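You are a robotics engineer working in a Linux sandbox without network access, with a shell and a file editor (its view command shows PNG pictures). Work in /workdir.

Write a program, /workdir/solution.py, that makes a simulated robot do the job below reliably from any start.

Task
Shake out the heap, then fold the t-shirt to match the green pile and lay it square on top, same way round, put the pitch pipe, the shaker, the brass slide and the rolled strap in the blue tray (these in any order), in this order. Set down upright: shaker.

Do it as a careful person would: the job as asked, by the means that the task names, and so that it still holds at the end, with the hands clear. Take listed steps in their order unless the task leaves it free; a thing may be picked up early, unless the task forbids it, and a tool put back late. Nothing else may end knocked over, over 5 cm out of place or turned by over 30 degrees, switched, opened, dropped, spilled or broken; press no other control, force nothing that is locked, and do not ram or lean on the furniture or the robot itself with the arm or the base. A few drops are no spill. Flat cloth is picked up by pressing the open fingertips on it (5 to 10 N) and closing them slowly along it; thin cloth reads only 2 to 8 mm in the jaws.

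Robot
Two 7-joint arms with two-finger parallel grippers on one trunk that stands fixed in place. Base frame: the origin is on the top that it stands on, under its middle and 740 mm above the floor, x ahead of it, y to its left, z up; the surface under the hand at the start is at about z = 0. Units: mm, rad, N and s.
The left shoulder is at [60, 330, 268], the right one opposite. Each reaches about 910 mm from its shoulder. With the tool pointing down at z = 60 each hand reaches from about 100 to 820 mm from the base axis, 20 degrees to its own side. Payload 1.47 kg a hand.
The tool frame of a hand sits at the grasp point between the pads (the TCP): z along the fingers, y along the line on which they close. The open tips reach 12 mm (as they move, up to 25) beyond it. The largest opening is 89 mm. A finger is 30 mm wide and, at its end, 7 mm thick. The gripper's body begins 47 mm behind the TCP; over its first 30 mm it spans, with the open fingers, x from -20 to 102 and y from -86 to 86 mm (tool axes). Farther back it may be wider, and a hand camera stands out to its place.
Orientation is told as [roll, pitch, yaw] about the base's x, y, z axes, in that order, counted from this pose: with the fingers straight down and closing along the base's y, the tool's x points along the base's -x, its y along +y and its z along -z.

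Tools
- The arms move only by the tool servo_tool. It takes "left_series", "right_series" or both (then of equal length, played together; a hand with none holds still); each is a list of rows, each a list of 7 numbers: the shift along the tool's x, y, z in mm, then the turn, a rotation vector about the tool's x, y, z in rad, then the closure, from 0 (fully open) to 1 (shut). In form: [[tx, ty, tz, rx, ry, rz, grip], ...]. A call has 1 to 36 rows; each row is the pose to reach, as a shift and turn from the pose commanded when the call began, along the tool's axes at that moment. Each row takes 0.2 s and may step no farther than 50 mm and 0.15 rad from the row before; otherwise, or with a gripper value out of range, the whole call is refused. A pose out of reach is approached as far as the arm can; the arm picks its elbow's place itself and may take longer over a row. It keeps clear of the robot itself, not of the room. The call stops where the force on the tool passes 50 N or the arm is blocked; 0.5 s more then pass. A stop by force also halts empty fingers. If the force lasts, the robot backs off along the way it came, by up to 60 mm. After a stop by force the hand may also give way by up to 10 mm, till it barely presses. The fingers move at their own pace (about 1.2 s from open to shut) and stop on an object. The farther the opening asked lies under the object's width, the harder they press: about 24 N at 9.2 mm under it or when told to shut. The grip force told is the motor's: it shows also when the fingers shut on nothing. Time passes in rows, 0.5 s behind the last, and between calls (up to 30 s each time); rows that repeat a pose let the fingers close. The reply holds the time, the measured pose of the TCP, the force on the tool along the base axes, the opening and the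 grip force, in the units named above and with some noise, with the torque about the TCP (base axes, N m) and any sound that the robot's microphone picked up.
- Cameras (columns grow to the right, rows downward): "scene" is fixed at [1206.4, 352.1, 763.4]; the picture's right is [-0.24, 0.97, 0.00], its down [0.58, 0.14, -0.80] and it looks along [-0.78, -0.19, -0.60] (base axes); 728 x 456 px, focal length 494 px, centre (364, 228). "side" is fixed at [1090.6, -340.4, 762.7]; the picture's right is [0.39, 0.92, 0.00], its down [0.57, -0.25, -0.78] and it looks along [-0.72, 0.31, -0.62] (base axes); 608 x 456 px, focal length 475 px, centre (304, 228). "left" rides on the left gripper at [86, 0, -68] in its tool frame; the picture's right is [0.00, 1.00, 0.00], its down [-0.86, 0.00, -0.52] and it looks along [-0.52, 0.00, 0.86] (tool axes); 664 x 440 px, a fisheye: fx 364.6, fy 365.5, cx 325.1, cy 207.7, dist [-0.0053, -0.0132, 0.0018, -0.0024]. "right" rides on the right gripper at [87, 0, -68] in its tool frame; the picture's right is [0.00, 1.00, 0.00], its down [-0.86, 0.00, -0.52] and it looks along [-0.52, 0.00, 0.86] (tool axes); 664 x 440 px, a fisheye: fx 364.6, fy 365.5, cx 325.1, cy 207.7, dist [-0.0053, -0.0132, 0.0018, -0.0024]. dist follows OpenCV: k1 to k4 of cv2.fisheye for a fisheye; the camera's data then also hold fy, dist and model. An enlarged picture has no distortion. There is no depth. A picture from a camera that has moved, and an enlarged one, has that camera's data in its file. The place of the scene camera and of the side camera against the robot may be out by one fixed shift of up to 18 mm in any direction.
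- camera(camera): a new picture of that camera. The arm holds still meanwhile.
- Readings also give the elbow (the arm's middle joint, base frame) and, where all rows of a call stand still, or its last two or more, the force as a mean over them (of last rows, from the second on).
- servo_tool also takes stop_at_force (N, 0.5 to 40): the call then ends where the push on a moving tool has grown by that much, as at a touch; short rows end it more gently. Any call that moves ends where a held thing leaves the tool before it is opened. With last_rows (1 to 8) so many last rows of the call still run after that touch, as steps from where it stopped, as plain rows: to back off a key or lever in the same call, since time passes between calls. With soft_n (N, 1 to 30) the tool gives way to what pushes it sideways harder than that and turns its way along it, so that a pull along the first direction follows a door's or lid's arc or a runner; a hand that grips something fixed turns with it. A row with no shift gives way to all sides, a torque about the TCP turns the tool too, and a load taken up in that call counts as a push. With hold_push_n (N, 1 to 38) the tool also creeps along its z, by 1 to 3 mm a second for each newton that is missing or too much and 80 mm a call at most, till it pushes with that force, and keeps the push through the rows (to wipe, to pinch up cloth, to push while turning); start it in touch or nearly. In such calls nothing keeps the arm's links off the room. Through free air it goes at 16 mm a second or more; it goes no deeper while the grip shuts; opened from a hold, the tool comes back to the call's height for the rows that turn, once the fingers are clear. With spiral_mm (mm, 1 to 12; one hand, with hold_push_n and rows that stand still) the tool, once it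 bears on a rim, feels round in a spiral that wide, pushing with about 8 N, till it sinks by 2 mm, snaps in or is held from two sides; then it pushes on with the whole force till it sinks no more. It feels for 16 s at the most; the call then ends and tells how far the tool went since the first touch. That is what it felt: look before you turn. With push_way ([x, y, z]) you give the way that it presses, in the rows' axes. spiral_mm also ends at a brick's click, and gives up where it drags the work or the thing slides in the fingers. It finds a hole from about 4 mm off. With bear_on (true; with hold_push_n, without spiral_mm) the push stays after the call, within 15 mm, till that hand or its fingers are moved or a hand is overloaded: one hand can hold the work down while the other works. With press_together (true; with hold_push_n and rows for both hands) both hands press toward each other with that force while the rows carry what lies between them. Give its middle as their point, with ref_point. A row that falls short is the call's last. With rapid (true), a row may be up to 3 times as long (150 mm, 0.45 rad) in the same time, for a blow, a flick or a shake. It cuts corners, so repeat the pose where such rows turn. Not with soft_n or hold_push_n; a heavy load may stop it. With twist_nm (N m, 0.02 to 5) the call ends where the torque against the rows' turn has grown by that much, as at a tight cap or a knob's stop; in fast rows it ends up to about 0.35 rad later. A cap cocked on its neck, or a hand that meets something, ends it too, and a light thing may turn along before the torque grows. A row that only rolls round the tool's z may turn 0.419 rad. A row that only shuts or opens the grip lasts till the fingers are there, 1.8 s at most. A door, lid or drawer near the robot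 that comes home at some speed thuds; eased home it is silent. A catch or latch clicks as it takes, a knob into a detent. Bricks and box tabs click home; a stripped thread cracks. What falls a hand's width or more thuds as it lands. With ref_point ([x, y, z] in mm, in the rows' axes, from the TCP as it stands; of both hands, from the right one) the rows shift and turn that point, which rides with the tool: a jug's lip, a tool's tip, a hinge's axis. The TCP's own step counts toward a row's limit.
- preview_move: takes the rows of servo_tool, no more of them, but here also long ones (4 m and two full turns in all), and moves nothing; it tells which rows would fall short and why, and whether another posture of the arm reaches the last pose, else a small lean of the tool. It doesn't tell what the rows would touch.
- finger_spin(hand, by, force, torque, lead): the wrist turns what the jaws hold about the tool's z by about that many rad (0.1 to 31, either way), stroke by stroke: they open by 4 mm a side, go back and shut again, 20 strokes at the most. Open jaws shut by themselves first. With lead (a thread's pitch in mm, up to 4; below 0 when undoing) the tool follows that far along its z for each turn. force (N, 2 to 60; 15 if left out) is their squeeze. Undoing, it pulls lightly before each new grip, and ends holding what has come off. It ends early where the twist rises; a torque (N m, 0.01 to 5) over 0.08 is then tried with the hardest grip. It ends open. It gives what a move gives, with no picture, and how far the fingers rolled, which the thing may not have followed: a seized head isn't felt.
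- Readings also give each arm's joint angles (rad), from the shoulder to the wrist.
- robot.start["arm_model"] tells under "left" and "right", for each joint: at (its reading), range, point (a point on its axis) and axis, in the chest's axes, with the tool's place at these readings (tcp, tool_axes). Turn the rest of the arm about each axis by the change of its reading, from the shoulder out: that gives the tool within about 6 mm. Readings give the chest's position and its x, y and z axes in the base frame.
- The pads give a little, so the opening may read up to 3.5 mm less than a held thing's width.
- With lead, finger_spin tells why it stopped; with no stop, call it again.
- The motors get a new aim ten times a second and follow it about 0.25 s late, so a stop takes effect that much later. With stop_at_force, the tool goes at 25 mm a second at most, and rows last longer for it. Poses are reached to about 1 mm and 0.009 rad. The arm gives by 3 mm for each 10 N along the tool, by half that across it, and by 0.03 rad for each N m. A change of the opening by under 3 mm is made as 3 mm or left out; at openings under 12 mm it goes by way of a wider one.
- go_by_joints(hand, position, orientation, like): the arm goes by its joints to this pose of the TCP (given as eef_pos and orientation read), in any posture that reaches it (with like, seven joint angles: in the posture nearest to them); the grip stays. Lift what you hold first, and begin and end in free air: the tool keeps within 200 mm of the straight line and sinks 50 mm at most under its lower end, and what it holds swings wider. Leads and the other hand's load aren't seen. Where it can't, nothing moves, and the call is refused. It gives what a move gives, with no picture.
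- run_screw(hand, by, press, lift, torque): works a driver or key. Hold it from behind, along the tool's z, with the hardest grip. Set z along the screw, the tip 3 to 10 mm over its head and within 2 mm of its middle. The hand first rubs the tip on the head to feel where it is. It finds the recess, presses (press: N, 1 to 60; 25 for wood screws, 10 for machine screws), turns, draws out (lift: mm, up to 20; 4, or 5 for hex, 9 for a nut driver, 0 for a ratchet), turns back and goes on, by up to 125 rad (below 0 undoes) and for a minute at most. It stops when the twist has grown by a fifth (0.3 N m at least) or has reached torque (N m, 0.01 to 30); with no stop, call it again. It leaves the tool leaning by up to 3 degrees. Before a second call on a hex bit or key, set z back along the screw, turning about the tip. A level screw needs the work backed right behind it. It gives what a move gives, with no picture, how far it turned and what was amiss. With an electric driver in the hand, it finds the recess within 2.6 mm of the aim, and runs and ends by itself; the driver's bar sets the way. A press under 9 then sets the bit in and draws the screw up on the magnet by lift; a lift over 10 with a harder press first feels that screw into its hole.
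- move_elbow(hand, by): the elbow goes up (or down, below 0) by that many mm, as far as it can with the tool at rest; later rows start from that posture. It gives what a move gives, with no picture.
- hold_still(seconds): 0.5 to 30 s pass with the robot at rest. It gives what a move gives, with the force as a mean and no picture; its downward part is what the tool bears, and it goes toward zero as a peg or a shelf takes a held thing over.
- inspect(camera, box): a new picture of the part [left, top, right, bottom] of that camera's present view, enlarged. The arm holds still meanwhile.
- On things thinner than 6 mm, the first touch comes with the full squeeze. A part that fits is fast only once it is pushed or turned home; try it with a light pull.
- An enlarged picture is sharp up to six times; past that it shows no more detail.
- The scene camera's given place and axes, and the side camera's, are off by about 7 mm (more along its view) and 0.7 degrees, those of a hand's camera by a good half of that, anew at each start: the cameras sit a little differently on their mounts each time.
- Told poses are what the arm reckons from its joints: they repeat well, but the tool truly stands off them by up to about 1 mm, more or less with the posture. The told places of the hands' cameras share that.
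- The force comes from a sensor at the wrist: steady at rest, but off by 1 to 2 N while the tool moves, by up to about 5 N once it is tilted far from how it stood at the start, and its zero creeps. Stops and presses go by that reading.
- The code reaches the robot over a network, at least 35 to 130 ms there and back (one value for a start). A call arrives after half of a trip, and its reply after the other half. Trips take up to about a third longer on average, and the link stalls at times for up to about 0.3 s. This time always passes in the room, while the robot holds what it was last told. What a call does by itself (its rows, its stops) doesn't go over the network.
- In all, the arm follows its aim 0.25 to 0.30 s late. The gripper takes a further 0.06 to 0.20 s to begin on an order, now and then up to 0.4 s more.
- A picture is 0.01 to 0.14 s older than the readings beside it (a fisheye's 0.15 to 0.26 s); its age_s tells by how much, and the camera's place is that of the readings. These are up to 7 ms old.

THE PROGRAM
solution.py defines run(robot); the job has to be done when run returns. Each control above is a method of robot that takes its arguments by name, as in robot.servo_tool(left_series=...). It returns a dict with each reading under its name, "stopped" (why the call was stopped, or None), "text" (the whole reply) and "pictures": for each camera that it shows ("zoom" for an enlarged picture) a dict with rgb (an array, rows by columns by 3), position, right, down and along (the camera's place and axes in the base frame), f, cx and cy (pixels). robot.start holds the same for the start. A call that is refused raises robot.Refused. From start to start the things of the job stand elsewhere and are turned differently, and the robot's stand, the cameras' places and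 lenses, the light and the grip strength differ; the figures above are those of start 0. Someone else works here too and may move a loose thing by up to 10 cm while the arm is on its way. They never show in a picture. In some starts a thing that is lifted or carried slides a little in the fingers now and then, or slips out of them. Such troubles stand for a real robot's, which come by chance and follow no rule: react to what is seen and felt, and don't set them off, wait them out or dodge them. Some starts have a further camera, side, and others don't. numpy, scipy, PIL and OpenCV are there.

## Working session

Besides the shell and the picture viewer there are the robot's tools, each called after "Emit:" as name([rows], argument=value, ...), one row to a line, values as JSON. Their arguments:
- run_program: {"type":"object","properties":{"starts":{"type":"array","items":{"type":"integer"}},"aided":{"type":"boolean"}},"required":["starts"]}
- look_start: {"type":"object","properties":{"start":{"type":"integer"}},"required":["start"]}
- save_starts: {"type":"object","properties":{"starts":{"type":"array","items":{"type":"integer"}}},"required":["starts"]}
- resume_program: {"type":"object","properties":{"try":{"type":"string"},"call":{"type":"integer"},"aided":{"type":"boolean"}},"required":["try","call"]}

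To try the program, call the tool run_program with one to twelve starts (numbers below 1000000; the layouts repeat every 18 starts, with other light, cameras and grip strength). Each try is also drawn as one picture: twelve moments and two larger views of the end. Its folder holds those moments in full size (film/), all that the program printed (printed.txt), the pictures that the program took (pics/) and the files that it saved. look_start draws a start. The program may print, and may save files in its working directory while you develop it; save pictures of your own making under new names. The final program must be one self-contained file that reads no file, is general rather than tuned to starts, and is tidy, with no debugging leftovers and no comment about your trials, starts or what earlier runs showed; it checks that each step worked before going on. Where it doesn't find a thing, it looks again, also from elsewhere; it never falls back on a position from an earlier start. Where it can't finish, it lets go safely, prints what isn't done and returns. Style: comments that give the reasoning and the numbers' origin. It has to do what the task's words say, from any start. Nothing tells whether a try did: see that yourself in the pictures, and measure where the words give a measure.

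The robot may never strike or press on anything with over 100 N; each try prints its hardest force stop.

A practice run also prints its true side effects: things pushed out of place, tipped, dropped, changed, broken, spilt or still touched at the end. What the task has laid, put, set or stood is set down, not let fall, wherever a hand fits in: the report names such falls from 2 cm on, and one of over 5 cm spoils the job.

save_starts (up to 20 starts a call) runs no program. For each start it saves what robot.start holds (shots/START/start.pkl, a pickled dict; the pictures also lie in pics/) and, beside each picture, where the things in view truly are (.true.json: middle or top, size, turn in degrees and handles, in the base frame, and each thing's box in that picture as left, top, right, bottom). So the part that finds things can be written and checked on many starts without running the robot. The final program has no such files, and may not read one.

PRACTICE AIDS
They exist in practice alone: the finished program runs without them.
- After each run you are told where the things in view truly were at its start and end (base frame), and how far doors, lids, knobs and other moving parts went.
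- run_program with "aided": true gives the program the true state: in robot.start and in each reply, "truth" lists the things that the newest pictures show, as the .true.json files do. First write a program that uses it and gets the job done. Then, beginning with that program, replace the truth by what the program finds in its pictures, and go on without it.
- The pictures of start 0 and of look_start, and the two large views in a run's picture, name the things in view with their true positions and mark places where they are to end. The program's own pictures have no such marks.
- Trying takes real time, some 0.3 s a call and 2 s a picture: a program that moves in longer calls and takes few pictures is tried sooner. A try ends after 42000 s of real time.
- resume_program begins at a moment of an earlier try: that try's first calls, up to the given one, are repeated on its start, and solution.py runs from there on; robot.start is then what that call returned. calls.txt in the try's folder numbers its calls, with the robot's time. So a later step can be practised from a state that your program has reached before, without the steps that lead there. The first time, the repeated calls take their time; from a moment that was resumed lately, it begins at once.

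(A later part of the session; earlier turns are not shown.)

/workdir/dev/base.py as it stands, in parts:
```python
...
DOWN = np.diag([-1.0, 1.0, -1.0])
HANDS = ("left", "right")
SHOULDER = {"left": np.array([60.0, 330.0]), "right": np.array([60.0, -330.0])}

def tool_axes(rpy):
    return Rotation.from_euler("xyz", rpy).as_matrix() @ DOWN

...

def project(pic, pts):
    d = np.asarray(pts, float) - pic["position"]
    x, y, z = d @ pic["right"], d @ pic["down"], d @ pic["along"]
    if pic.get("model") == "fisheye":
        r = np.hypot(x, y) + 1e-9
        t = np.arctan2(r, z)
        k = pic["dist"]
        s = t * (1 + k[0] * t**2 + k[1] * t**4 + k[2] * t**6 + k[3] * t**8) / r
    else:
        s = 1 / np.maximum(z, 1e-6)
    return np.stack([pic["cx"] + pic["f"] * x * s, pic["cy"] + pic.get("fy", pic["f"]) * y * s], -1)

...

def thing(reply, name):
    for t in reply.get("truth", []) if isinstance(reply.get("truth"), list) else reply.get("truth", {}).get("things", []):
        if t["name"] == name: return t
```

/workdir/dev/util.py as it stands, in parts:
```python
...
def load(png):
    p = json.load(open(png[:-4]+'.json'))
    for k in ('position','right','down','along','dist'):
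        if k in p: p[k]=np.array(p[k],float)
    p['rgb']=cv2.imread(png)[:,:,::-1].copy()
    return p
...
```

View /workdir/viz/a.png

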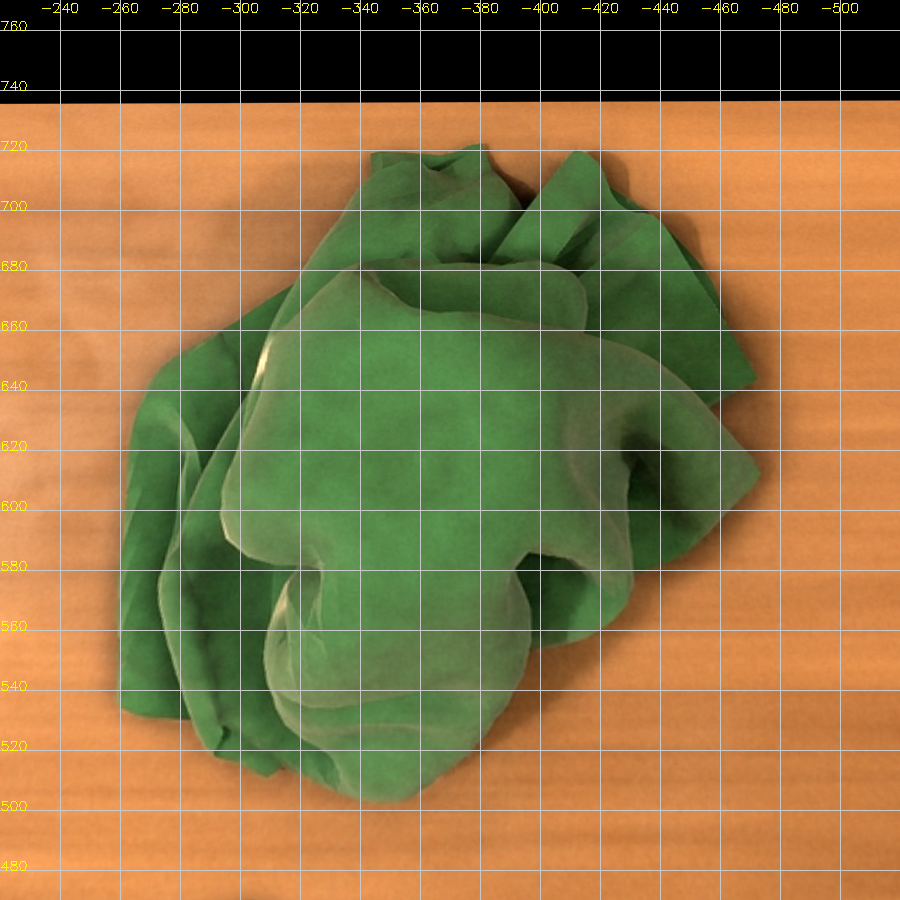

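View /workdir/viz/b.png

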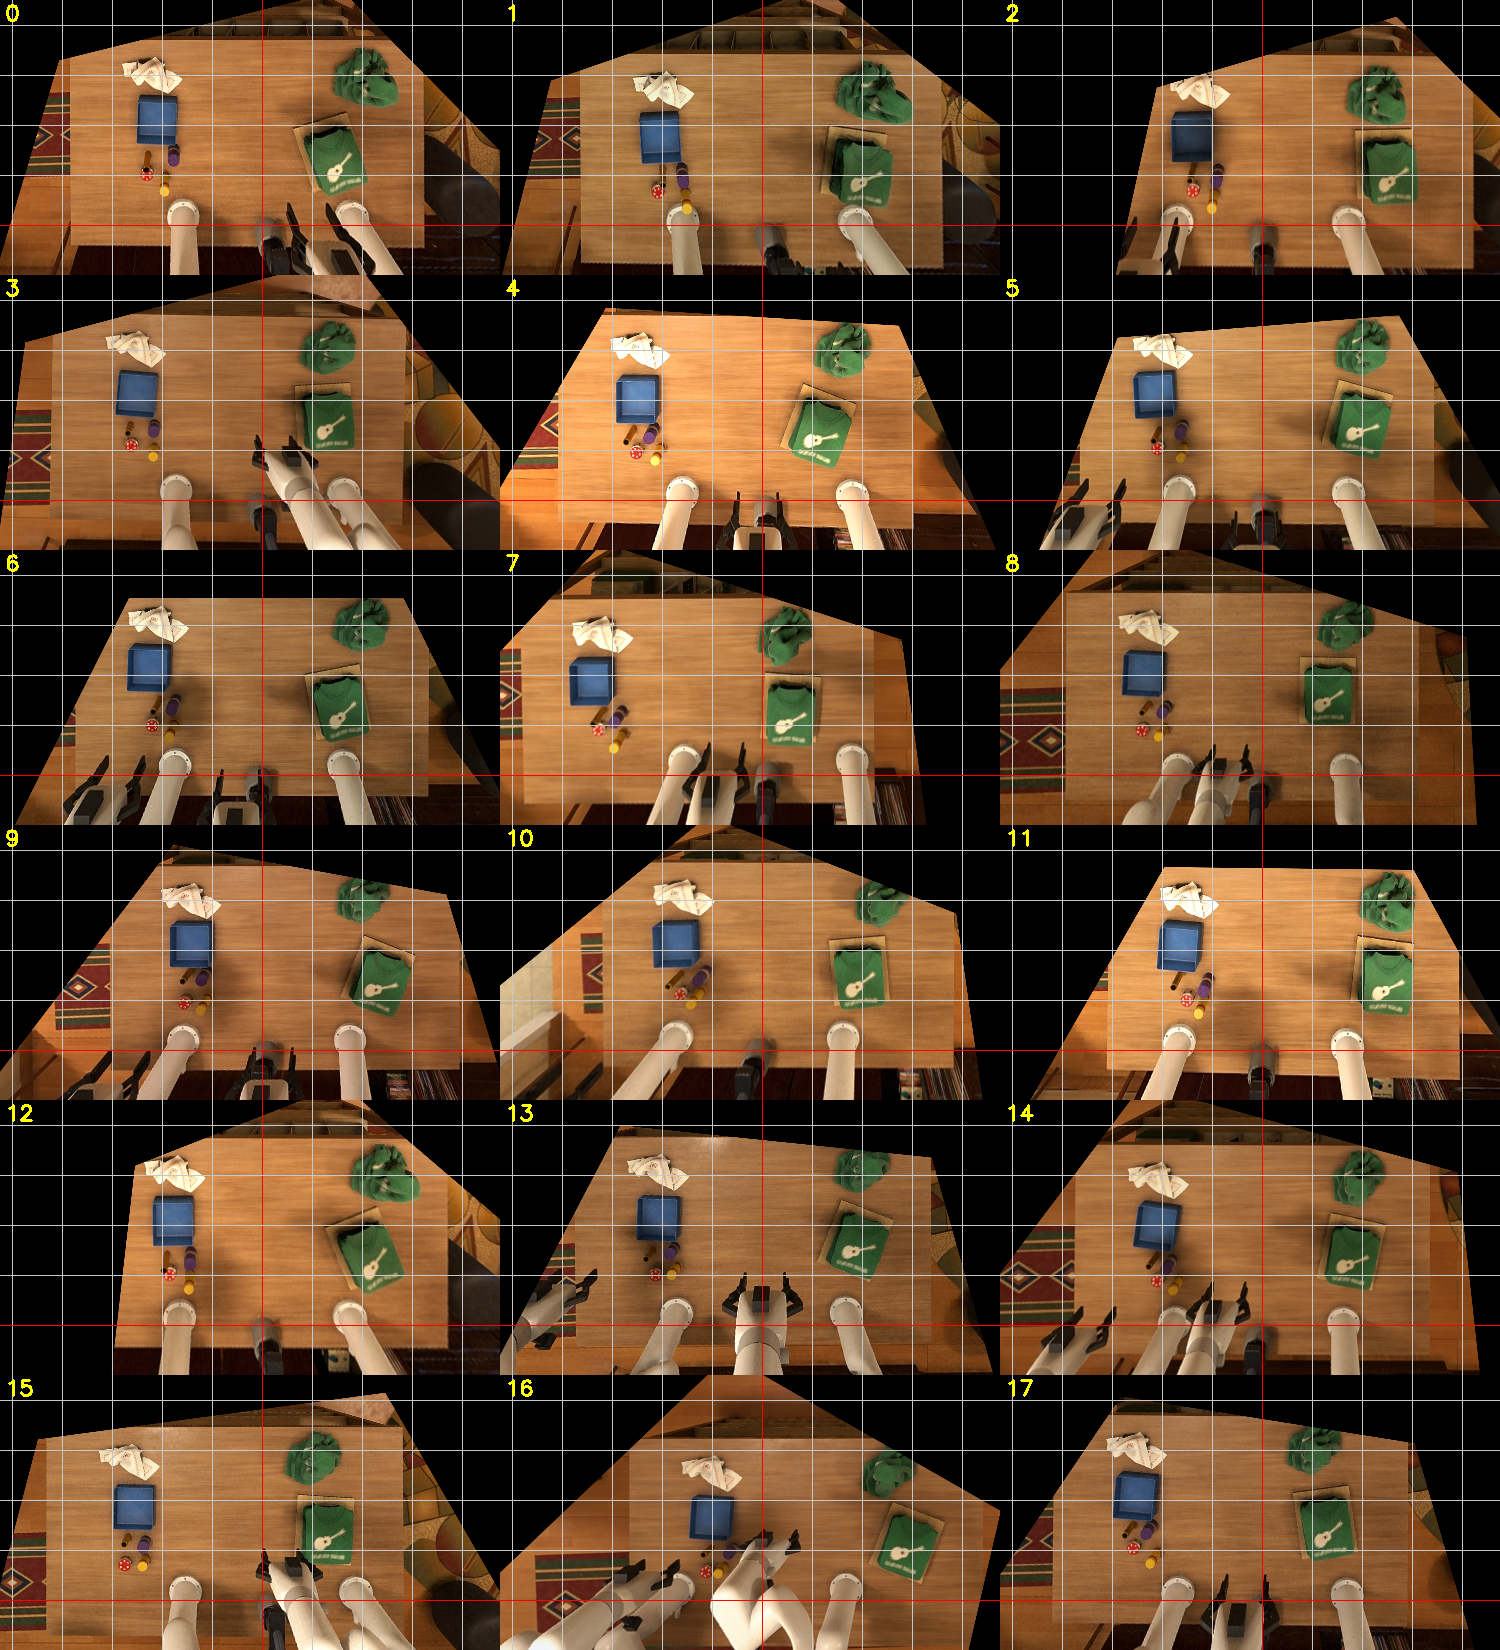

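```bash
cd /workdir && python3 - <<'EOF'
s=open('dev/base.py').read()
a=s.index('def tool_axes'); e=s.index('def project')
new='''def tool_axes(a):
    """a = (lean x, lean y, yaw)"""
    return (Rotation.from_rotvec([a[1], -a[0], 0]) * Rotation.from_rotvec([0, 0, a[2]])).as_matrix() @ DOWN

def wrap(a):
    return (a + np.pi) % (2 * np.pi) - np.pi

def attitude(rpy):
    R = Rotation.from_euler("xyz", rpy).as_matrix() @ DOWN
    z = R[:, 2]
    lean = z[:2] / (np.hypot(*z[:2]) + 1e-9) * np.arccos(np.clip(-z[2], -1, 1))
    flat = Rotation.from_rotvec([-lean[1], lean[0], 0]).as_matrix() @ R @ DOWN
    return np.r_[lean, np.arctan2(flat[1, 0], flat[0, 0])]

def wrist_distance(h, p, lean):
    z = tool_axes([*lean, 0])[:, 2]
    w = np.asarray(p[:3]) - 247 * z - np.r_[SHOULDER[h], 268]
    along = w @ z
    return np.hypot(along, np.linalg.norm(w - along * z) - 76)

def lean_for(h, p, way=None, limit=615):
    if way is None:
        way = np.asarray(p[:2]) - SHOULDER[h]
    way = np.asarray(way, float) / np.linalg.norm(way)
    ts = np.arange(0, 1.4, 0.02)
    ds = np.array([wrist_distance(h, p, way * t) for t in ts])
    return way * ts[np.argmax(ds <= max(limit, ds.min()))]

class Bot:
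    def __init__(self, robot):
        self.robot = robot
        self.last = robot.start
        self.aim = {}
        for h in HANDS:
            self.aim[h] = np.r_[self.last[h + "_eef_pos"], attitude(self.last[h + "_orientation"]), np.clip(1 - self.last[h + "_width"] / 89, 0, 1)]
            if self.aim[h][6] > 0.85: self.aim[h][6] = 1
            self.aim[h][5] = self.unwound(h)

    def unwound(self, h):
        q = self.last[h + "_joint angles"]
        sign = 1 if h == "right" else -1
        guess = sign * (q[0] + q[2] - q[4] - q[6]) - np.pi
        yaw = attitude(self.last[h + "_orientation"])[2]
        return guess + wrap(yaw - guess)

    def legal(self, h, xy, yaw):
        d = np.asarray(xy[:2]) - SHOULDER[h]
        mid = np.arctan2(d[1], d[0]) - np.pi
        return mid + wrap(yaw - mid)

    def pos(self, h): return np.array(self.last[h + "_eef_pos"])
    def width(self, h): return self.last[h + "_width"]
    def force(self, h): return np.array(self.last[h + "_force"])

    def play(self, paths, **opts):
        n = len(next(iter(paths.values())))
        for k in range(0, n, 36):
            args = {}
            for h, path in paths.items():
                a = self.aim[h]
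                R = tool_axes(a[3:6])
                rows = []
                for p in path[k:k + 36]:
                    rows.append([*(R.T @ (p[:3] - a[:3])), *Rotation.from_matrix(R.T @ tool_axes(p[3:6])).as_rotvec(), float(np.clip(p[6], 0, 1))])
                args[h + "_series"] = [[float(v) for v in r] for r in rows]
            t0 = self.last["t"]; w0 = time.time()
            self.last = self.robot.servo_tool(**args, **opts)
            note = [l for l in self.last["text"].split("\\n") if not l.startswith(("left_", "right_", "t:", "chest")) and "joints allow" not in l]
            print(f"  t={self.last['t']:.1f} dt={self.last['t']-t0:.1f} wall={time.time()-w0:.0f} n={len(args[h + '_series'])}", opts or "", *[f"{h[0]}:{self.last[h+'_eef_pos']} e={np.linalg.norm(self.pos(h)-path[k:k+36][-1][:3]):.0f} F{self.last[h+'_force']} w={self.width(h)}" for h, path in paths.items()], *note, flush=True)
            for h, path in paths.items():
                self.aim[h] = np.array(path[k:k + 36][-1], float)
                err = np.linalg.norm(self.pos(h) - self.aim[h][:3])
                if self.last["stopped"] or "hold_push_n" in opts or err > 8:
                    self.sync(h)
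            if self.last["stopped"]:
                break
        return self.last

    def sync(self, h):
        a = self.aim[h]
        a[:3] = self.pos(h)
        a[3:6] += wrap(attitude(self.last[h + "_orientation"]) - a[3:6])

    def pose(self, h, p=None, yaw=None, lean=None, grip=None, z=None, by=None, base=None):
        a = (self.aim[h] if base is None else base).copy()
        if p is not None: a[:len(p)] = p
        if z is not None: a[2] = z
        if by is not None: a[:3] += by
        if lean is not None: a[3:5] = lean_for(h, a) if isinstance(lean, str) else lean
        if yaw is not None: a[5] = self.legal(h, a, yaw)
        if grip is not None: a[6] = grip
        return a

    def lines(self, goals, step=45.0, turn=0.14, rows=1):
        goals = {h: np.atleast_2d(g) for h, g in goals.items()}
        paths = {h: [] for h in goals}
        at = {h: self.aim[h].copy() for h in goals}
        for i in range(len(next(iter(goals.values())))):
            n = rows
            for h, g in goals.items():
                d = g[i] - at[h]
                n = max(n, int(np.ceil(np.linalg.norm(d[:3]) / step)), int(np.ceil((np.hypot(d[3], d[4]) * 0.5 + np.linalg.norm(d[3:6])) / turn / (1.0 if abs(d[5]) > 0.02 else 1.5))))
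            for h, g in goals.items():
                paths[h] += [at[h] + (g[i] - at[h]) * (k + 1) / n for k in range(n)]
                at[h] = g[i]
        return paths

    def go(self, goals, step=45.0, turn=0.14, rows=1, **opts):
        return self.play(self.lines(goals, step, turn, rows), **opts)

    def fast(self, goals):
        return self.go(goals, step=110, turn=0.35, rapid=True)

    def move(self, h, step=45.0, rows=1, opts={}, **kw):
        return self.go({h: self.pose(h, **kw)}, step=step, rows=rows, **opts)

    def cam(self, c):
        r = self.robot.camera(camera=c)
        t = thing(r, 'green t-shirt')
        if t: print('  TRUTH', c, t.get('own_corners'), t.get('neck'), t.get('top_z'), t.get('lies_open'), t.get('corners'), flush=True)
        return r["pictures"][c]

    def zoom(self, c, box):
        r = self.robot.inspect(camera=c, box=[int(v) for v in box])
        return r["pictures"]["zoom"]

'''
s=s[:a]+new+s[e:]
s=s[:s.index('def thing')]+'''def thing(reply, name):
    for t in reply.get("truth") or []:
        if t["name"] == name: return t
'''
open('dev/base.py','w').write(s)
EOF
cat > dev/e3.py <<'EOF'
import os, re
def rot2(a): return np.array([[np.cos(a), -np.sin(a)], [np.sin(a), np.cos(a)]])
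PTS = {'N': ((708,-365), 0.0), 'L1': ((622,-277), np.pi-0.1), 'L2': ((548,-272), np.pi), 'R1': ((692,-428), -2.36), 'R2': ((655,-455), -2.6), 'L0': ((645,-292), 2.4), 'R0': ((704,-414), -3.0)}
VAR = {7: ('two','L1','R1',30), 25: ('two','L2','R2',30), 43: ('two','L0','R0',30), 15: ('two','L1','R2',20), 33: ('two','L1','R1',45),
       0: ('one','N',45), 5: ('one','N',30), 6: ('one','L2',30), 13: ('one','R2',30), 14: ('slide','L1',30), 12: ('slide','L2',20), 11: ('slide','N',45)}
def pinch(b, spots, w, zp=25.5):
    g = 1 - w / 89
    up = {h: b.pose(h, p=[*xy, 150], yaw=yaw, grip=g) for h, (xy, yaw) in spots.items()}
    b.fast({h: [b.pose(h, base=a, z=240), a] for h, a in up.items()})
    b.go({h: [b.pose(h, base=a, z=60), b.pose(h, base=a, z=36), b.pose(h, base=a, z=zp)] for h, a in up.items()})
    for h in spots: b.cam(h)
    b.go({h: b.pose(h, grip=1) for h in spots}, rows=2)
    for h in spots: b.cam(h)
def overhead(b, h, xy, z=600):
    b.fast({h: [b.pose(h, z=200, grip=0), b.pose(h, p=[xy[0]-30, xy[1], z], yaw=np.pi, lean=[0.54, 0], grip=0)]})
    b.cam(h); b.zoom(h, [120,0,540,420])
def run(robot):
    b = Bot(robot)
    n = int(re.search(r'start(\d+)', os.getcwd()).group(1))
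    V = VAR[n]; print(n, V, time.strftime('%H:%M:%S'))
    t = thing(robot.start, 'green t-shirt')
    c = np.array(t['centre'][:2]); d = np.array(t['neck'][:2]) - c
    ang = np.arctan2(d[1], d[0]) - np.arctan2(-2, 92)
    P = {k: (c + rot2(ang) @ (np.array(p) - [620,-365]), a + ang) for k, (p, a) in PTS.items()}
    lane = (c[1] + thing(robot.start, 'lesson box')['top'][1]) / 2
    if V[0] == 'two':
        b.fast({'right': b.pose('right', p=[P[V[2]][0][0], P[V[2]][0][1]-60, 260], yaw=np.pi, lean='auto')})
        b.aim['right'][3:5] = b.aim['right'][3:5]
        spots = {'left': P[V[1]], 'right': P[V[2]]}
        g = 1 - V[3] / 89
        up = {h: b.pose(h, p=[*xy, 150], yaw=yaw, grip=g, lean=[0,0]) for h, (xy, yaw) in spots.items()}
        b.fast({h: [b.pose(h, base=a, z=200), a] for h, a in up.items()})
        b.go({h: [b.pose(h, base=a, z=60), b.pose(h, base=a, z=36), b.pose(h, base=a, z=25.5)] for h, a in up.items()})
        for h in spots: b.cam(h)
        b.go({h: b.pose(h, grip=1) for h in spots}, rows=2)
        for h in spots: b.cam(h)
        half = {'L1R1': 115, 'L2R2': 180, 'L0R0': 100, 'L1R2': 140}[V[1]+V[2]]
        s = {'left': 1, 'right': -1}
        yc = min(lane, 170)
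        b.go({h: [b.pose(h, by=[-30,0,150]), b.pose(h, p=[430, yc + s[h]*half, 500], yaw=s[h]*np.pi/2, lean=[0.35,0])] for h in HANDS})
        b.cam('scene')
        b.go({h: b.pose(h, by=[0, s[h]*90, 0]) for h in HANDS}, step=5, stop_at_force=2.5)
        b.cam('scene'); b.cam('side')
        b.play({h: [b.pose(h, by=[0,-s[h]*3,dz]) for dz in (-90,0,-90,0,0)] for h in HANDS}, rapid=True)
        b.cam('scene'); b.cam('side')
        half = (b.aim['left'][1] - b.aim['right'][1]) / 2
        b.go({h: [b.pose(h, p=[620, lane-40 + s[h]*half, 480], lean=[0.9,0]), b.pose(h, p=[470, lane-20 + s[h]*half, 230], lean=[0.5,0]), b.pose(h, p=[330, lane-20 + s[h]*half, 90], lean=[0.2,0]), b.pose(h, p=[230, lane-40 + s[h]*half, 35], lean=[0,0])] for h in HANDS})
        b.cam('scene')
        b.go({h: [b.pose(h, grip=0.5), b.pose(h, grip=0.5, z=130)] for h in HANDS})
        b.fast({'right': b.pose('right', p=[350,-250,350]), 'left': b.pose('left', z=350)})
        b.cam('scene')
        overhead(b, 'left', [450, lane])
    else:
        xy, yaw = P[V[1]]
        if V[1] == 'N': yaw += np.pi
        pinch(b, {'right': (xy, yaw)}, V[2])
        if V[0] == 'one':
            b.go({'right': [b.pose('right', by=[-30,0,150]), b.pose('right', p=[480, lane-100, 560], lean=[0.5,0.3])]})
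            b.cam('scene'); b.cam('side')
            b.play({'right': [b.pose('right', by=[0,0,dz]) for dz in (-110,0,-110,0,0)]}, rapid=True)
            b.cam('scene'); b.cam('side')
            b.go({'right': [b.pose('right', p=[620, lane, 480], lean=[0.8,0.4]), b.pose('right', p=[440, lane, 200], lean=[0.3,0.2]), b.pose('right', p=[300, lane, 70], lean=[0,0]), b.pose('right', p=[200, lane, 35], lean=[0,0])]})
        else:
            b.go({'right': [b.pose('right', by=[-5,30,30]), b.pose('right', p=[560, -60, 55]), b.pose('right', p=[480, lane+100, 40], yaw=np.pi/2 if V[1]!='N' else -np.pi/2)]})
        b.cam('scene')
        b.go({'right': [b.pose('right', grip=0.5), b.pose('right', grip=0.5, z=130)]})
        overhead(b, 'right', [450, lane-60])
        b.cam('scene')
    print('done', time.strftime('%H:%M:%S'))
EOF
cat > dev/fake.py <<'EOF'
"""A stand-in robot without physics, only to catch coding errors and over-long rows."""
import sys, pickle, json, glob, os, numpy as np, runpy
from scipy.spatial.transform import Rotation as Rot
D=np.diag([-1.,1,-1])
class Refused(Exception): pass
class Fake:
    Refused=Refused
    def __init__(s,n):
        s.start=pickle.load(open(f'/workdir/shots/{n%18}/start.pkl','rb'))
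        T=[]
        for f in glob.glob(f'/workdir/shots/{n%18}/pics/*.true.json'): T+=json.load(open(f))['things']
        s.start['truth']=T; s.st=dict(s.start); s.st['text']=''
    def servo_tool(s,**k):
        s.st=dict(s.st); lim=3 if k.get('rapid') else 1
        for h in ('left','right'):
            rows=k.get(h+'_series')
            if not rows: continue
            assert len(rows)<=36
            prev=np.zeros(7)
            for r in rows:
                r=np.array(r); assert np.linalg.norm(r[:3]-prev[:3])<=50*lim,(r,prev)
                assert (Rot.from_rotvec(r[3:6])*Rot.from_rotvec(prev[3:6]).inv()).magnitude()<=0.15*lim,(r,prev); prev=r
            R=Rot.from_euler('xyz',s.st[h+'_orientation']).as_matrix()@D
            s.st[h+'_eef_pos']=[float(v) for v in np.round(s.st[h+'_eef_pos']+R@r[:3],1)]
            s.st[h+'_orientation']=list(Rot.from_matrix(R@Rot.from_rotvec(r[3:6]).as_matrix()@D).as_euler('xyz'))
            s.st[h+'_width']=round(max(5,89*(1-r[6])),1); n=len(rows)
        s.st['t']+=0.2*n+0.6
        return s.st
    def camera(s,camera): return {'pictures':s.start['pictures']}
    def inspect(s,camera,box): return {'pictures':{'zoom':s.start['pictures'][camera]}}
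    def hold_still(s,seconds): return s.st
for n in map(int,sys.argv[1:]):
    os.makedirs(f'/tmp/fake/x_start{n}',exist_ok=True); os.chdir(f'/tmp/fake/x_start{n}')
    runpy.run_path('/workdir/solution.py')['run'](Fake(n))
EOF
cat dev/base.py dev/e3.py > solution.py; python3 dev/fake.py 7 0 14 | cut -c1-170;  python3 dev/fake.py 25 43 15 33 5 6 13 12 11 | grep -c done
```

```text
7 ('two', 'L1', 'R1', 30) 23:32:39
  t=2.4 dt=2.4 wall=0 n=9 {'rapid': True} r:[634.2, -196.1, 260.0] e=0 F[-0.1, 0.3, 0.2] w=88.9 
  t=5.2 dt=2.8 wall=0 n=11 {'rapid': True} l:[577.7, 20.5, 150.0] e=0 F[-0.3, -0.1, -0.1] w=30.0 r:[634.2, -136.1, 150.0] e=0 F[-0.1, 0.3, 0.2] w=30.0 
  t=6.6 dt=1.4 wall=0 n=4  l:[577.7, 20.5, 25.5] e=0 F[-0.3, -0.1, -0.1] w=30.0 r:[634.2, -136.1, 25.5] e=0 F[-0.1, 0.3, 0.2] w=30.0 
  t=7.6 dt=1.0 wall=0 n=2  l:[577.7, 20.5, 25.5] e=0 F[-0.3, -0.1, -0.1] w=5 r:[634.2, -136.1, 25.5] e=0 F[-0.1, 0.3, 0.2] w=5 
  t=11.4 dt=3.8 wall=0 n=16  l:[430.0, 285.0, 500.0] e=0 F[-0.3, -0.1, -0.1] w=5 r:[430.0, 55.0, 500.0] e=0 F[-0.1, 0.3, 0.2] w=5 
  t=15.6 dt=4.2 wall=0 n=18 {'stop_at_force': 2.5} l:[430.0, 375.0, 500.0] e=0 F[-0.3, -0.1, -0.1] w=5 r:[430.0, -35.0, 500.0] e=0 F[-0.1, 0.3, 0.2] w=5 
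  t=17.2 dt=1.6 wall=0 n=5 {'rapid': True} l:[430.0, 372.0, 500.0] e=0 F[-0.3, -0.1, -0.1] w=5 r:[430.0, -32.0, 500.0] e=0 F[-0.1, 0.3, 0.2] w=5 
  t=21.8 dt=4.6 wall=0 n=20  l:[230.0, 468.0, 35.0] e=0 F[-0.3, -0.1, -0.1] w=5 r:[230.0, 64.0, 35.0] e=0 F[-0.1, 0.3, 0.2] w=5 
  t=23.2 dt=1.4 wall=0 n=4  l:[230.0, 468.0, 130.0] e=0 F[-0.3, -0.1, -0.1] w=44.5 r:[230.0, 64.0, 130.0] e=0 F[-0.1, 0.3, 0.2] w=44.5 
  t=24.6 dt=1.4 wall=0 n=4 {'rapid': True} r:[350.0, -250.0, 350.0] e=0 F[-0.1, 0.3, 0.2] w=44.5 l:[230.0, 468.0, 350.0] e=0 F[-0.3, -0.1, -0.1] w=44.5 
  t=26.8 dt=2.2 wall=0 n=8 {'rapid': True} l:[420.0, 306.0, 600.0] e=0 F[-0.3, -0.1, -0.1] w=89.0 
done 23:32:39
0 ('one', 'N', 45) 23:32:39
  t=2.6 dt=2.6 wall=0 n=10 {'rapid': True} r:[708.0, -365.0, 150.0] e=0 F[0.2, 0.3, 0.1] w=45.0 
  t=4.0 dt=1.4 wall=0 n=4  r:[708.0, -365.0, 25.5] e=0 F[0.2, 0.3, 0.1] w=45.0 
  t=5.0 dt=1.0 wall=0 n=2  r:[708.0, -365.0, 25.5] e=0 F[0.2, 0.3, 0.1] w=5 
  t=8.8 dt=3.8 wall=0 n=16  r:[480.0, -68.0, 560.0] e=0 F[0.2, 0.3, 0.1] w=5 
  t=10.4 dt=1.6 wall=0 n=5 {'rapid': True} r:[480.0, -68.0, 560.0] e=0 F[0.2, 0.3, 0.1] w=5 
  t=15.2 dt=4.8 wall=0 n=21  r:[200.0, 32.0, 35.0] e=0 F[0.2, 0.3, 0.1] w=5 
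  t=16.6 dt=1.4 wall=0 n=4  r:[200.0, 32.0, 130.0] e=0 F[0.2, 0.3, 0.1] w=44.5 
  t=18.4 dt=1.8 wall=0 n=6 {'rapid': True} r:[420.0, -28.0, 600.0] e=0 F[0.2, 0.3, 0.1] w=89.0 
done 23:32:39
14 ('slide', 'L1', 30) 23:32:39
  t=2.6 dt=2.6 wall=0 n=10 {'rapid': True} r:[622.4, -295.3, 150.0] e=0 F[0.0, 0.0, 0.0] w=30.0 
  t=4.0 dt=1.4 wall=0 n=4  r:[622.4, -295.3, 25.5] e=0 F[0.0, 0.0, 0.0] w=30.0 
  t=5.0 dt=1.0 wall=0 n=2  r:[622.4, -295.3, 25.5] e=0 F[0.0, 0.0, 0.0] w=5 
  t=9.2 dt=4.2 wall=0 n=18  r:[480.0, 104.5, 40.0] e=0 F[0.0, 0.0, 0.0] w=5 
  t=10.4 dt=1.2 wall=0 n=3  r:[480.0, 104.5, 130.0] e=0 F[0.0, 0.0, 0.0] w=44.5 
  t=12.4 dt=2.0 wall=0 n=7 {'rapid': True} r:[420.0, -55.5, 600.0] e=0 F[0.0, 0.0, 0.0] w=89.0 
done 23:32:39
9
```

```bash
cd /workdir && sed -i "s/ 43: (/ 51: (/" dev/e3.py && cat dev/base.py dev/e3.py > solution.py
```

```text
(no output)
```

Emit:
run_program(starts=[7,25,51,15,33,0,5,6,13,14,12,11], aided=true)

```text
start 7: the program ran to its end; ended at 38 s after 24 calls; force stops 0; side effects: none; picture: runs/005_start7/film.png
truly, at the start (base frame, mm): green t-shirt middle [568.0, -67.0, 34.0], its own corners (two of the hem, then the upper outer ends) [[499.0, -64.0, 2.0], [554.0, -67.0, 1.0], [592.0, -162.0, 1.0], [512.0, 17.0, 5.0]], the middle of its top edge [659.0, -77.0, 2.0], 21% lying open; pitch pipe middle [198.0, 662.0, 9.0], turned -78.0 degrees; lesson box top [395.0, 679.0, 4.0], turned -90.0 degrees; shaker middle [172.0, 573.0, 26.0], turned -104.0 degrees; brass slide middle [264.0, 651.0, 25.0], turned -73.0 degrees; rolled strap middle [256.0, 580.0, 20.0], turned -93.0 degrees; folded green t-shirt middle [275.0, -93.0, 39.0], turned -94.0 degrees; folded green t-shirt middle [273.0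, -93.0, 18.0], turned -96.0 degrees; shirt board middle [272.0, -89.0, 4.0], turned -95.0 degrees
truly, at the end (base frame, mm): green t-shirt middle [322.0, 259.0, 7.0], its own corners (two of the hem, then the upper outer ends) [[510.0, 354.0, 2.0], [491.0, 81.0, 2.0], [276.0, 53.0, 14.0], [268.0, 494.0, 3.0]], the middle of its top edge [296.0, 294.0, 14.0], 71% lying open; pitch pipe middle [198.0, 662.0, 9.0], turned -78.0 degrees; lesson box top [395.0, 679.0, 4.0], turned -90.0 degrees; shaker middle [172.0, 573.0, 26.0], turned -104.0 degrees; brass slide middle [264.0, 651.0, 25.0], turned -73.0 degrees; rolled strap middle [256.0, 580.0, 20.0], turned -93.0 degrees; folded green t-shirt middle [275.0, -93.0, 39.0], turned -94.0 degrees; folded green t-shirt middle [273.0, -93.0, 18.0], turned -96.0 degrees; shirt board middle [272.0, -89.0, 4.0], turned -95.0 degrees
0 0.21 [[432.0, -6.0, 478.0], [489.0, 54.0, 344.0], [441.0, 361.0, 455.0], [434.0, 361.0, 451.0]]
  t=23.1 dt=4.4 wall=113 n=18 {'stop_at_force': 2.5} l:[429.9, 375.4, 500.0] e=0 F[0.2, -2.6, -0.3] w=2.3 r:[430.1, -34.8, 501.3] e=1 F[0.0, 2.2, -0.3] w=3.5
  TRUTH scene [[428.0, 260.0, 162.0], [427.0, -17.0, 208.0], [464.0, -51.0, 467.0], [433.0, 405.0, 433.0]] [460.0, 201.0, 418.0] 489.0 0.17 [[443.0, -67.0, 470.0], [466.0, -66.0, 463.0], [435.0, 413.0, 434.0], [423.0, 418.0, 426.0]]
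  TRUTH side [[426.0, 261.0, 162.0], [428.0, -17.0, 208.0], [465.0, -51.0, 468.0], [433.0, 404.0, 433.0]] [461.0, 201.0, 416.0] 489.0 0.17 [[443.0, -67.0, 470.0], [466.0, -65.0, 464.0], [435.0, 412.0, 434.0], [424.0, 418.0, 426.0]]
  t=26.0 dt=2.9 wall=57 n=5 {'rapid': True} l:[430.2, 371.6, 499.8] e=0 F[0.3, -1.3, -0.6] w=2.3 r:[429.3, -31.7, 499.3] e=1 F[0.0, 1.2, -0.2] w=3.5
  TRUTH scene [[426.0, 271.0, 154.0], [427.0, -20.0, 204.0], [462.0, -51.0, 451.0], [431.0, 404.0, 434.0]] [459.0, 202.0, 410.0] 487.0 0.16 [[439.0, -64.0, 466.0], [461.0, -66.0, 448.0], [439.0, 404.0, 443.0], [416.0, 415.0, 430.0]]
  TRUTH side [[425.0, 272.0, 154.0], [427.0, -20.0, 203.0], [463.0, -51.0, 453.0], [431.0, 404.0, 434.0]] [460.0, 202.0, 411.0] 487.0 0.17 [[439.0, -64.0, 467.0], [462.0, -66.0, 450.0], [439.0, 404.0, 443.0], [416.0, 415.0, 430.0]]
  t=31.1 dt=5.1 wall=122 n=20  l:[229.8, 468.2, 35.0] e=0 F[0.6, -0.7, 0.4] w=2.3 r:[230.1, 63.9, 34.7] e=0 F[0.3, 1.3, 0.4] w=2.3
  TRUTH scene [[510.0, 354.0, 2.0], [491.0, 81.0, 2.0], [254.0, 44.0, 24.0], [264.0, 499.0, 3.0]] [292.0, 296.0, 13.0] 37.0 0.7 [[231.0, 42.0, 12.0], [493.0, 72.0, 6.0], [530.0, 358.0, 6.0], [229.0, 493.0, 4.0]]
  t=33.5 dt=2.4 wall=37 n=4  l:[229.8, 467.7, 129.6] e=1 F[-0.1, -0.2, 0.0] w=44.5 r:[230.0, 63.2, 129.3] e=1 F[-0.2, -0.2, 0.1] w=44.1
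  t=35.0 dt=1.5 wall=3 n=4 {'rapid': True} r:[349.8, -250.2, 350.4] e=0 F[0.0, -0.5, 0.4] w=44.1 l:[229.9, 467.8, 349.7] e=0 F[0.3, 0.1, -0.2] w=44.5
  TRUTH scene [[510.0, 354.0, 2.0], [491.0, 81.0, 2.0], [276.0, 53.0, 14.0], [268.0, 494.0, 3.0]] [296.0, 294.0, 14.0] 31.0 0.71 [[493.0, 72.0, 6.0], [530.0, 358.0, 6.0], [226.0, 481.0, 7.0], [203.0, 84.0, 12.0]]
  t=37.5 dt=2.5 wall=5 n=8 {'rapid': True} l:[420.5, 306.1, 599.8] e=1 F[1.0, -0.5, -0.4] w=88.5
  TRUTH left [[510.0, 354.0, 2.0], [491.0, 81.0, 2.0], [276.0, 53.0, 14.0], [268.0, 494.0, 3.0]] [296.0, 294.0, 14.0] 31.0 0.71 [[493.0, 72.0, 6.0], [530.0, 358.0, 6.0], [226.0, 481.0, 7.0], [203.0, 84.0, 12.0]]
done 23:52:52

start 25: the program ran to its end; ended at 35 s after 24 calls; force stops 0; side effects: none; picture: runs/005_start25/film.png
truly, at the start (base frame, mm): green t-shirt middle [568.0, -67.0, 34.0], its own corners (two of the hem, then the upper outer ends) [[499.0, -64.0, 2.0], [554.0, -67.0, 1.0], [592.0, -162.0, 1.0], [512.0, 17.0, 5.0]], the middle of its top edge [659.0, -77.0, 2.0], 21% lying open; pitch pipe middle [198.0, 662.0, 9.0], turned -78.0 degrees; lesson box top [395.0, 679.0, 4.0], turned -90.0 degrees; shaker middle [172.0, 573.0, 26.0], turned -104.0 degrees; brass slide middle [264.0, 651.0, 25.0], turned -73.0 degrees; rolled strap middle [256.0, 580.0, 20.0], turned -93.0 degrees; folded green t-shirt middle [275.0, -93.0, 39.0], turned -94.0 degrees; folded green t-shirt middle [273.0, -93.0, 18.0], turned -96.0 degrees; shirt board middle [272.0, -89.0, 4.0], turned -95.0 degrees; blue tray middle [395.0, 679.0, 18.0], turned -90.0 degrees
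truly, at the end (base frame, mm): green t-shirt middle [305.0, 254.0, 7.0], its own corners (two of the hem, then the upper outer ends) [[483.0, 421.0, 3.0], [494.0, 123.0, 4.0], [260.0, 17.0, 21.0], [223.0, 478.0, 2.0]], the middle of its top edge [315.0, 249.0, 6.0], 66% lying open; pitch pipe middle [198.0, 662.0, 9.0], turned -78.0 degrees; lesson box top [395.0, 679.0, 4.0], turned -90.0 degrees; shaker middle [172.0, 573.0, 26.0], turned -104.0 degrees; brass slide middle [264.0, 651.0, 25.0], turned -73.0 degrees; rolled strap middle [256.0, 580.0, 20.0], turned -93.0 degrees; folded green t-shirt middle [273.0, -97.0, 39.0], turned -91.0 degrees; folded green t-shirt middle [272.0, -96.0, 18.0], turned -93.0 degrees; shirt board middle [272.0, -90.0, 4.0], turned -95.0 degrees
3, 500.1] e=16 F[-0.4, -1.9, -0.3] w=2.5 r:[430.3, -84.6, 500.1] e=15 F[-0.2, 2.1, -0.4] w=2.5 stopped in row 17 (right hand): the force on the tool changed by as much as was asked; the commanded pose now lies on the row's line, as far along as the tool got
  TRUTH scene [[440.0, 306.0, 204.0], [424.0, 17.0, 210.0], [453.0, -84.0, 473.0], [438.0, 411.0, 468.0]] [457.0, 162.0, 393.0] 499.0 0.16 [[437.0, -99.0, 482.0], [448.0, -90.0, 472.0], [438.0, 432.0, 478.0], [438.0, 432.0, 478.0]]
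  TRUTH side [[442.0, 305.0, 199.0], [423.0, 18.0, 205.0], [453.0, -83.0, 473.0], [438.0, 411.0, 468.0]] [458.0, 161.0, 393.0] 497.0 0.16 [[437.0, -99.0, 482.0], [448.0, -89.0, 472.0], [438.0, 433.0, 478.0], [438.0, 433.0, 478.0]]
  t=23.9 dt=1.9 wall=36 n=5 {'rapid': True} l:[428.8, 421.2, 500.9] e=2 F[-0.1, -1.0, -0.7] w=2.5 r:[430.1, -82.0, 501.6] e=2 F[0.2, 1.6, -0.5] w=2.5
  TRUTH scene [[418.0, 310.0, 198.0], [425.0, 12.0, 206.0], [454.0, -82.0, 474.0], [438.0, 408.0, 467.0]] [448.0, 163.0, 387.0] 499.0 0.17 [[437.0, -97.0, 481.0], [448.0, -88.0, 472.0], [439.0, 427.0, 476.0], [437.0, 429.0, 478.0]]
  TRUTH side [[431.0, 312.0, 194.0], [430.0, 13.0, 202.0], [453.0, -81.0, 473.0], [438.0, 408.0, 467.0]] [447.0, 162.0, 387.0] 495.0 0.15 [[437.0, -97.0, 482.0], [448.0, -87.0, 472.0], [439.0, 427.0, 476.0], [437.0, 429.0, 478.0]]
  t=29.0 dt=5.1 wall=117 n=20  l:[228.6, 517.4, 35.2] e=1 F[0.2, -1.3, 0.4] w=2.5 r:[228.9, 14.9, 36.6] e=2 F[0.9, 1.7, 2.5] w=2.5
  TRUTH scene [[489.0, 421.0, 2.0], [492.0, 123.0, 4.0], [244.0, 17.0, 10.0], [233.0, 504.0, 4.0]] [314.0, 260.0, 6.0] 28.0 0.66 [[229.0, 0.0, 15.0], [495.0, 120.0, 13.0], [489.0, 421.0, 2.0], [229.0, 525.0, 11.0]]
  t=31.3 dt=2.3 wall=49 n=4  l:[229.3, 517.6, 130.2] e=1 F[0.0, 0.1, 0.1] w=43.6 r:[229.2, 14.4, 130.4] e=1 F[0.1, 0.1, -0.3] w=44.6
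  t=32.7 dt=1.4 wall=5 n=4 {'rapid': True} r:[349.8, -250.6, 349.6] e=1 F[-0.1, -0.1, 0.0] w=44.6 l:[228.7, 517.8, 350.6] e=1 F[0.0, 0.1, 0.5] w=43.6
  TRUTH scene [[483.0, 421.0, 3.0], [494.0, 123.0, 4.0], [260.0, 17.0, 21.0], [223.0, 478.0, 2.0]] [315.0, 249.0, 6.0] 27.0 0.66 [[241.0, 2.0, 11.0], [499.0, 119.0, 12.0], [483.0, 421.0, 3.0], [211.0, 494.0, 6.0]]
  t=35.1 dt=2.4 wall=6 n=8 {'rapid': True} l:[419.6, 306.3, 599.6] e=1 F[0.2, 0.6, -0.2] w=88.9
  TRUTH left [[483.0, 421.0, 3.0], [494.0, 123.0, 4.0], [260.0, 17.0, 21.0], [223.0, 478.0, 2.0]] [315.0, 249.0, 6.0] 27.0 0.66 [[241.0, 2.0, 11.0], [499.0, 119.0, 12.0], [483.0, 421.0, 3.0], [211.0, 494.0, 6.0]]
done 23:52:07

start 51: the program ran to its end; ended at 38 s after 24 calls; force stops 0; side effects: none; picture: runs/005_start51/film.png
truly, at the start (base frame, mm): green t-shirt middle [584.0, -168.0, 34.0], its own corners (two of the hem, then the upper outer ends) [[515.0, -161.0, 2.0], [571.0, -167.0, 1.0], [603.0, -264.0, 1.0], [532.0, -81.0, 5.0]], the middle of its top edge [674.0, -181.0, 2.0], 21% lying open; pitch pipe middle [171.0, 564.0, 9.0], turned -89.0 degrees; lesson box top [397.0, 525.0, 4.0], turned -91.0 degrees; shaker middle [190.0, 487.0, 26.0], turned -88.0 degrees; brass slide middle [272.0, 556.0, 25.0], turned -64.0 degrees; rolled strap middle [253.0, 487.0, 20.0], turned -75.0 degrees; folded green t-shirt middle [305.0, -212.0, 39.0], turned -92.0 degrees; folded green t-shirt middle [303.0, -211.0, 18.0], turned -95.0 degrees; shirt board middle [302.0, -209.0, 4.0], turned -94.0 degrees
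truly, at the end (base frame, mm): green t-shirt middle [357.0, 126.0, 10.0], its own corners (two of the hem, then the upper outer ends) [[566.0, 204.0, 8.0], [488.0, -47.0, 3.0], [304.0, 9.0, 19.0], [277.0, 302.0, 8.0]], the middle of its top edge [280.0, 92.0, 23.0], 62% lying open; pitch pipe middle [171.0, 564.0, 9.0], turned -89.0 degrees; lesson box top [397.0, 525.0, 4.0], turned -91.0 degrees; shaker middle [190.0, 487.0, 26.0], turned -88.0 degrees; brass slide middle [272.0, 556.0, 25.0], turned -64.0 degrees; rolled strap middle [253.0, 487.0, 20.0], turned -75.0 degrees; folded green t-shirt middle [305.0, -212.0, 39.0], turned -92.0 degrees; folded green t-shirt middle [303.0, -211.0, 18.0], turned -95.0 degrees; shirt board middle [302.0, -209.0, 4.0], turned -94.0 degrees
4, 269.2, 500.1] e=91 F[-0.5, -0.3, -0.5] w=2.7 r:[433.7, 66.7, 500.3] e=87 F[-0.1, 0.9, -1.2] w=3.4 stopped in row 3 (left hand): the force on the tool changed by as much as was asked; the commanded pose now lies on the row's line, as far along as the tool got
  TRUTH scene [[416.0, 230.0, 119.0], [479.0, 76.0, 213.0], [483.0, 52.0, 447.0], [406.0, 319.0, 418.0]] [488.0, 166.0, 384.0] 491.0 0.19 [[438.0, 26.0, 199.0], [501.0, 45.0, 458.0], [446.0, 311.0, 369.0], [394.0, 322.0, 411.0]]
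  TRUTH side [[420.0, 231.0, 119.0], [482.0, 73.0, 214.0], [481.0, 55.0, 446.0], [410.0, 316.0, 416.0]] [489.0, 167.0, 383.0] 493.0 0.19 [[438.0, 26.0, 200.0], [499.0, 50.0, 458.0], [453.0, 312.0, 376.0], [395.0, 313.0, 407.0]]
  t=25.8 dt=2.7 wall=66 n=5 {'rapid': True} l:[424.8, 265.6, 499.0] e=1 F[-0.9, -0.6, -1.5] w=2.7 r:[433.8, 68.3, 499.5] e=2 F[0.7, 0.8, 0.5] w=3.4
  TRUTH scene [[428.0, 236.0, 115.0], [485.0, 36.0, 213.0], [476.0, 60.0, 440.0], [412.0, 317.0, 416.0]] [484.0, 167.0, 377.0] 491.0 0.17 [[429.0, 16.0, 192.0], [485.0, 36.0, 213.0], [452.0, 311.0, 376.0], [401.0, 321.0, 408.0]]
  TRUTH side [[428.0, 236.0, 115.0], [484.0, 31.0, 213.0], [474.0, 61.0, 439.0], [411.0, 316.0, 416.0]] [484.0, 166.0, 378.0] 491.0 0.17 [[426.0, 15.0, 192.0], [484.0, 31.0, 213.0], [451.0, 311.0, 376.0], [400.0, 319.0, 408.0]]
  t=31.3 dt=5.5 wall=139 n=20  l:[227.1, 234.6, 34.9] e=4 F[-4.4, 1.5, -1.0] w=2.7 r:[236.4, 38.2, 34.4] e=7 F[5.3, -1.0, 2.5] w=3.0
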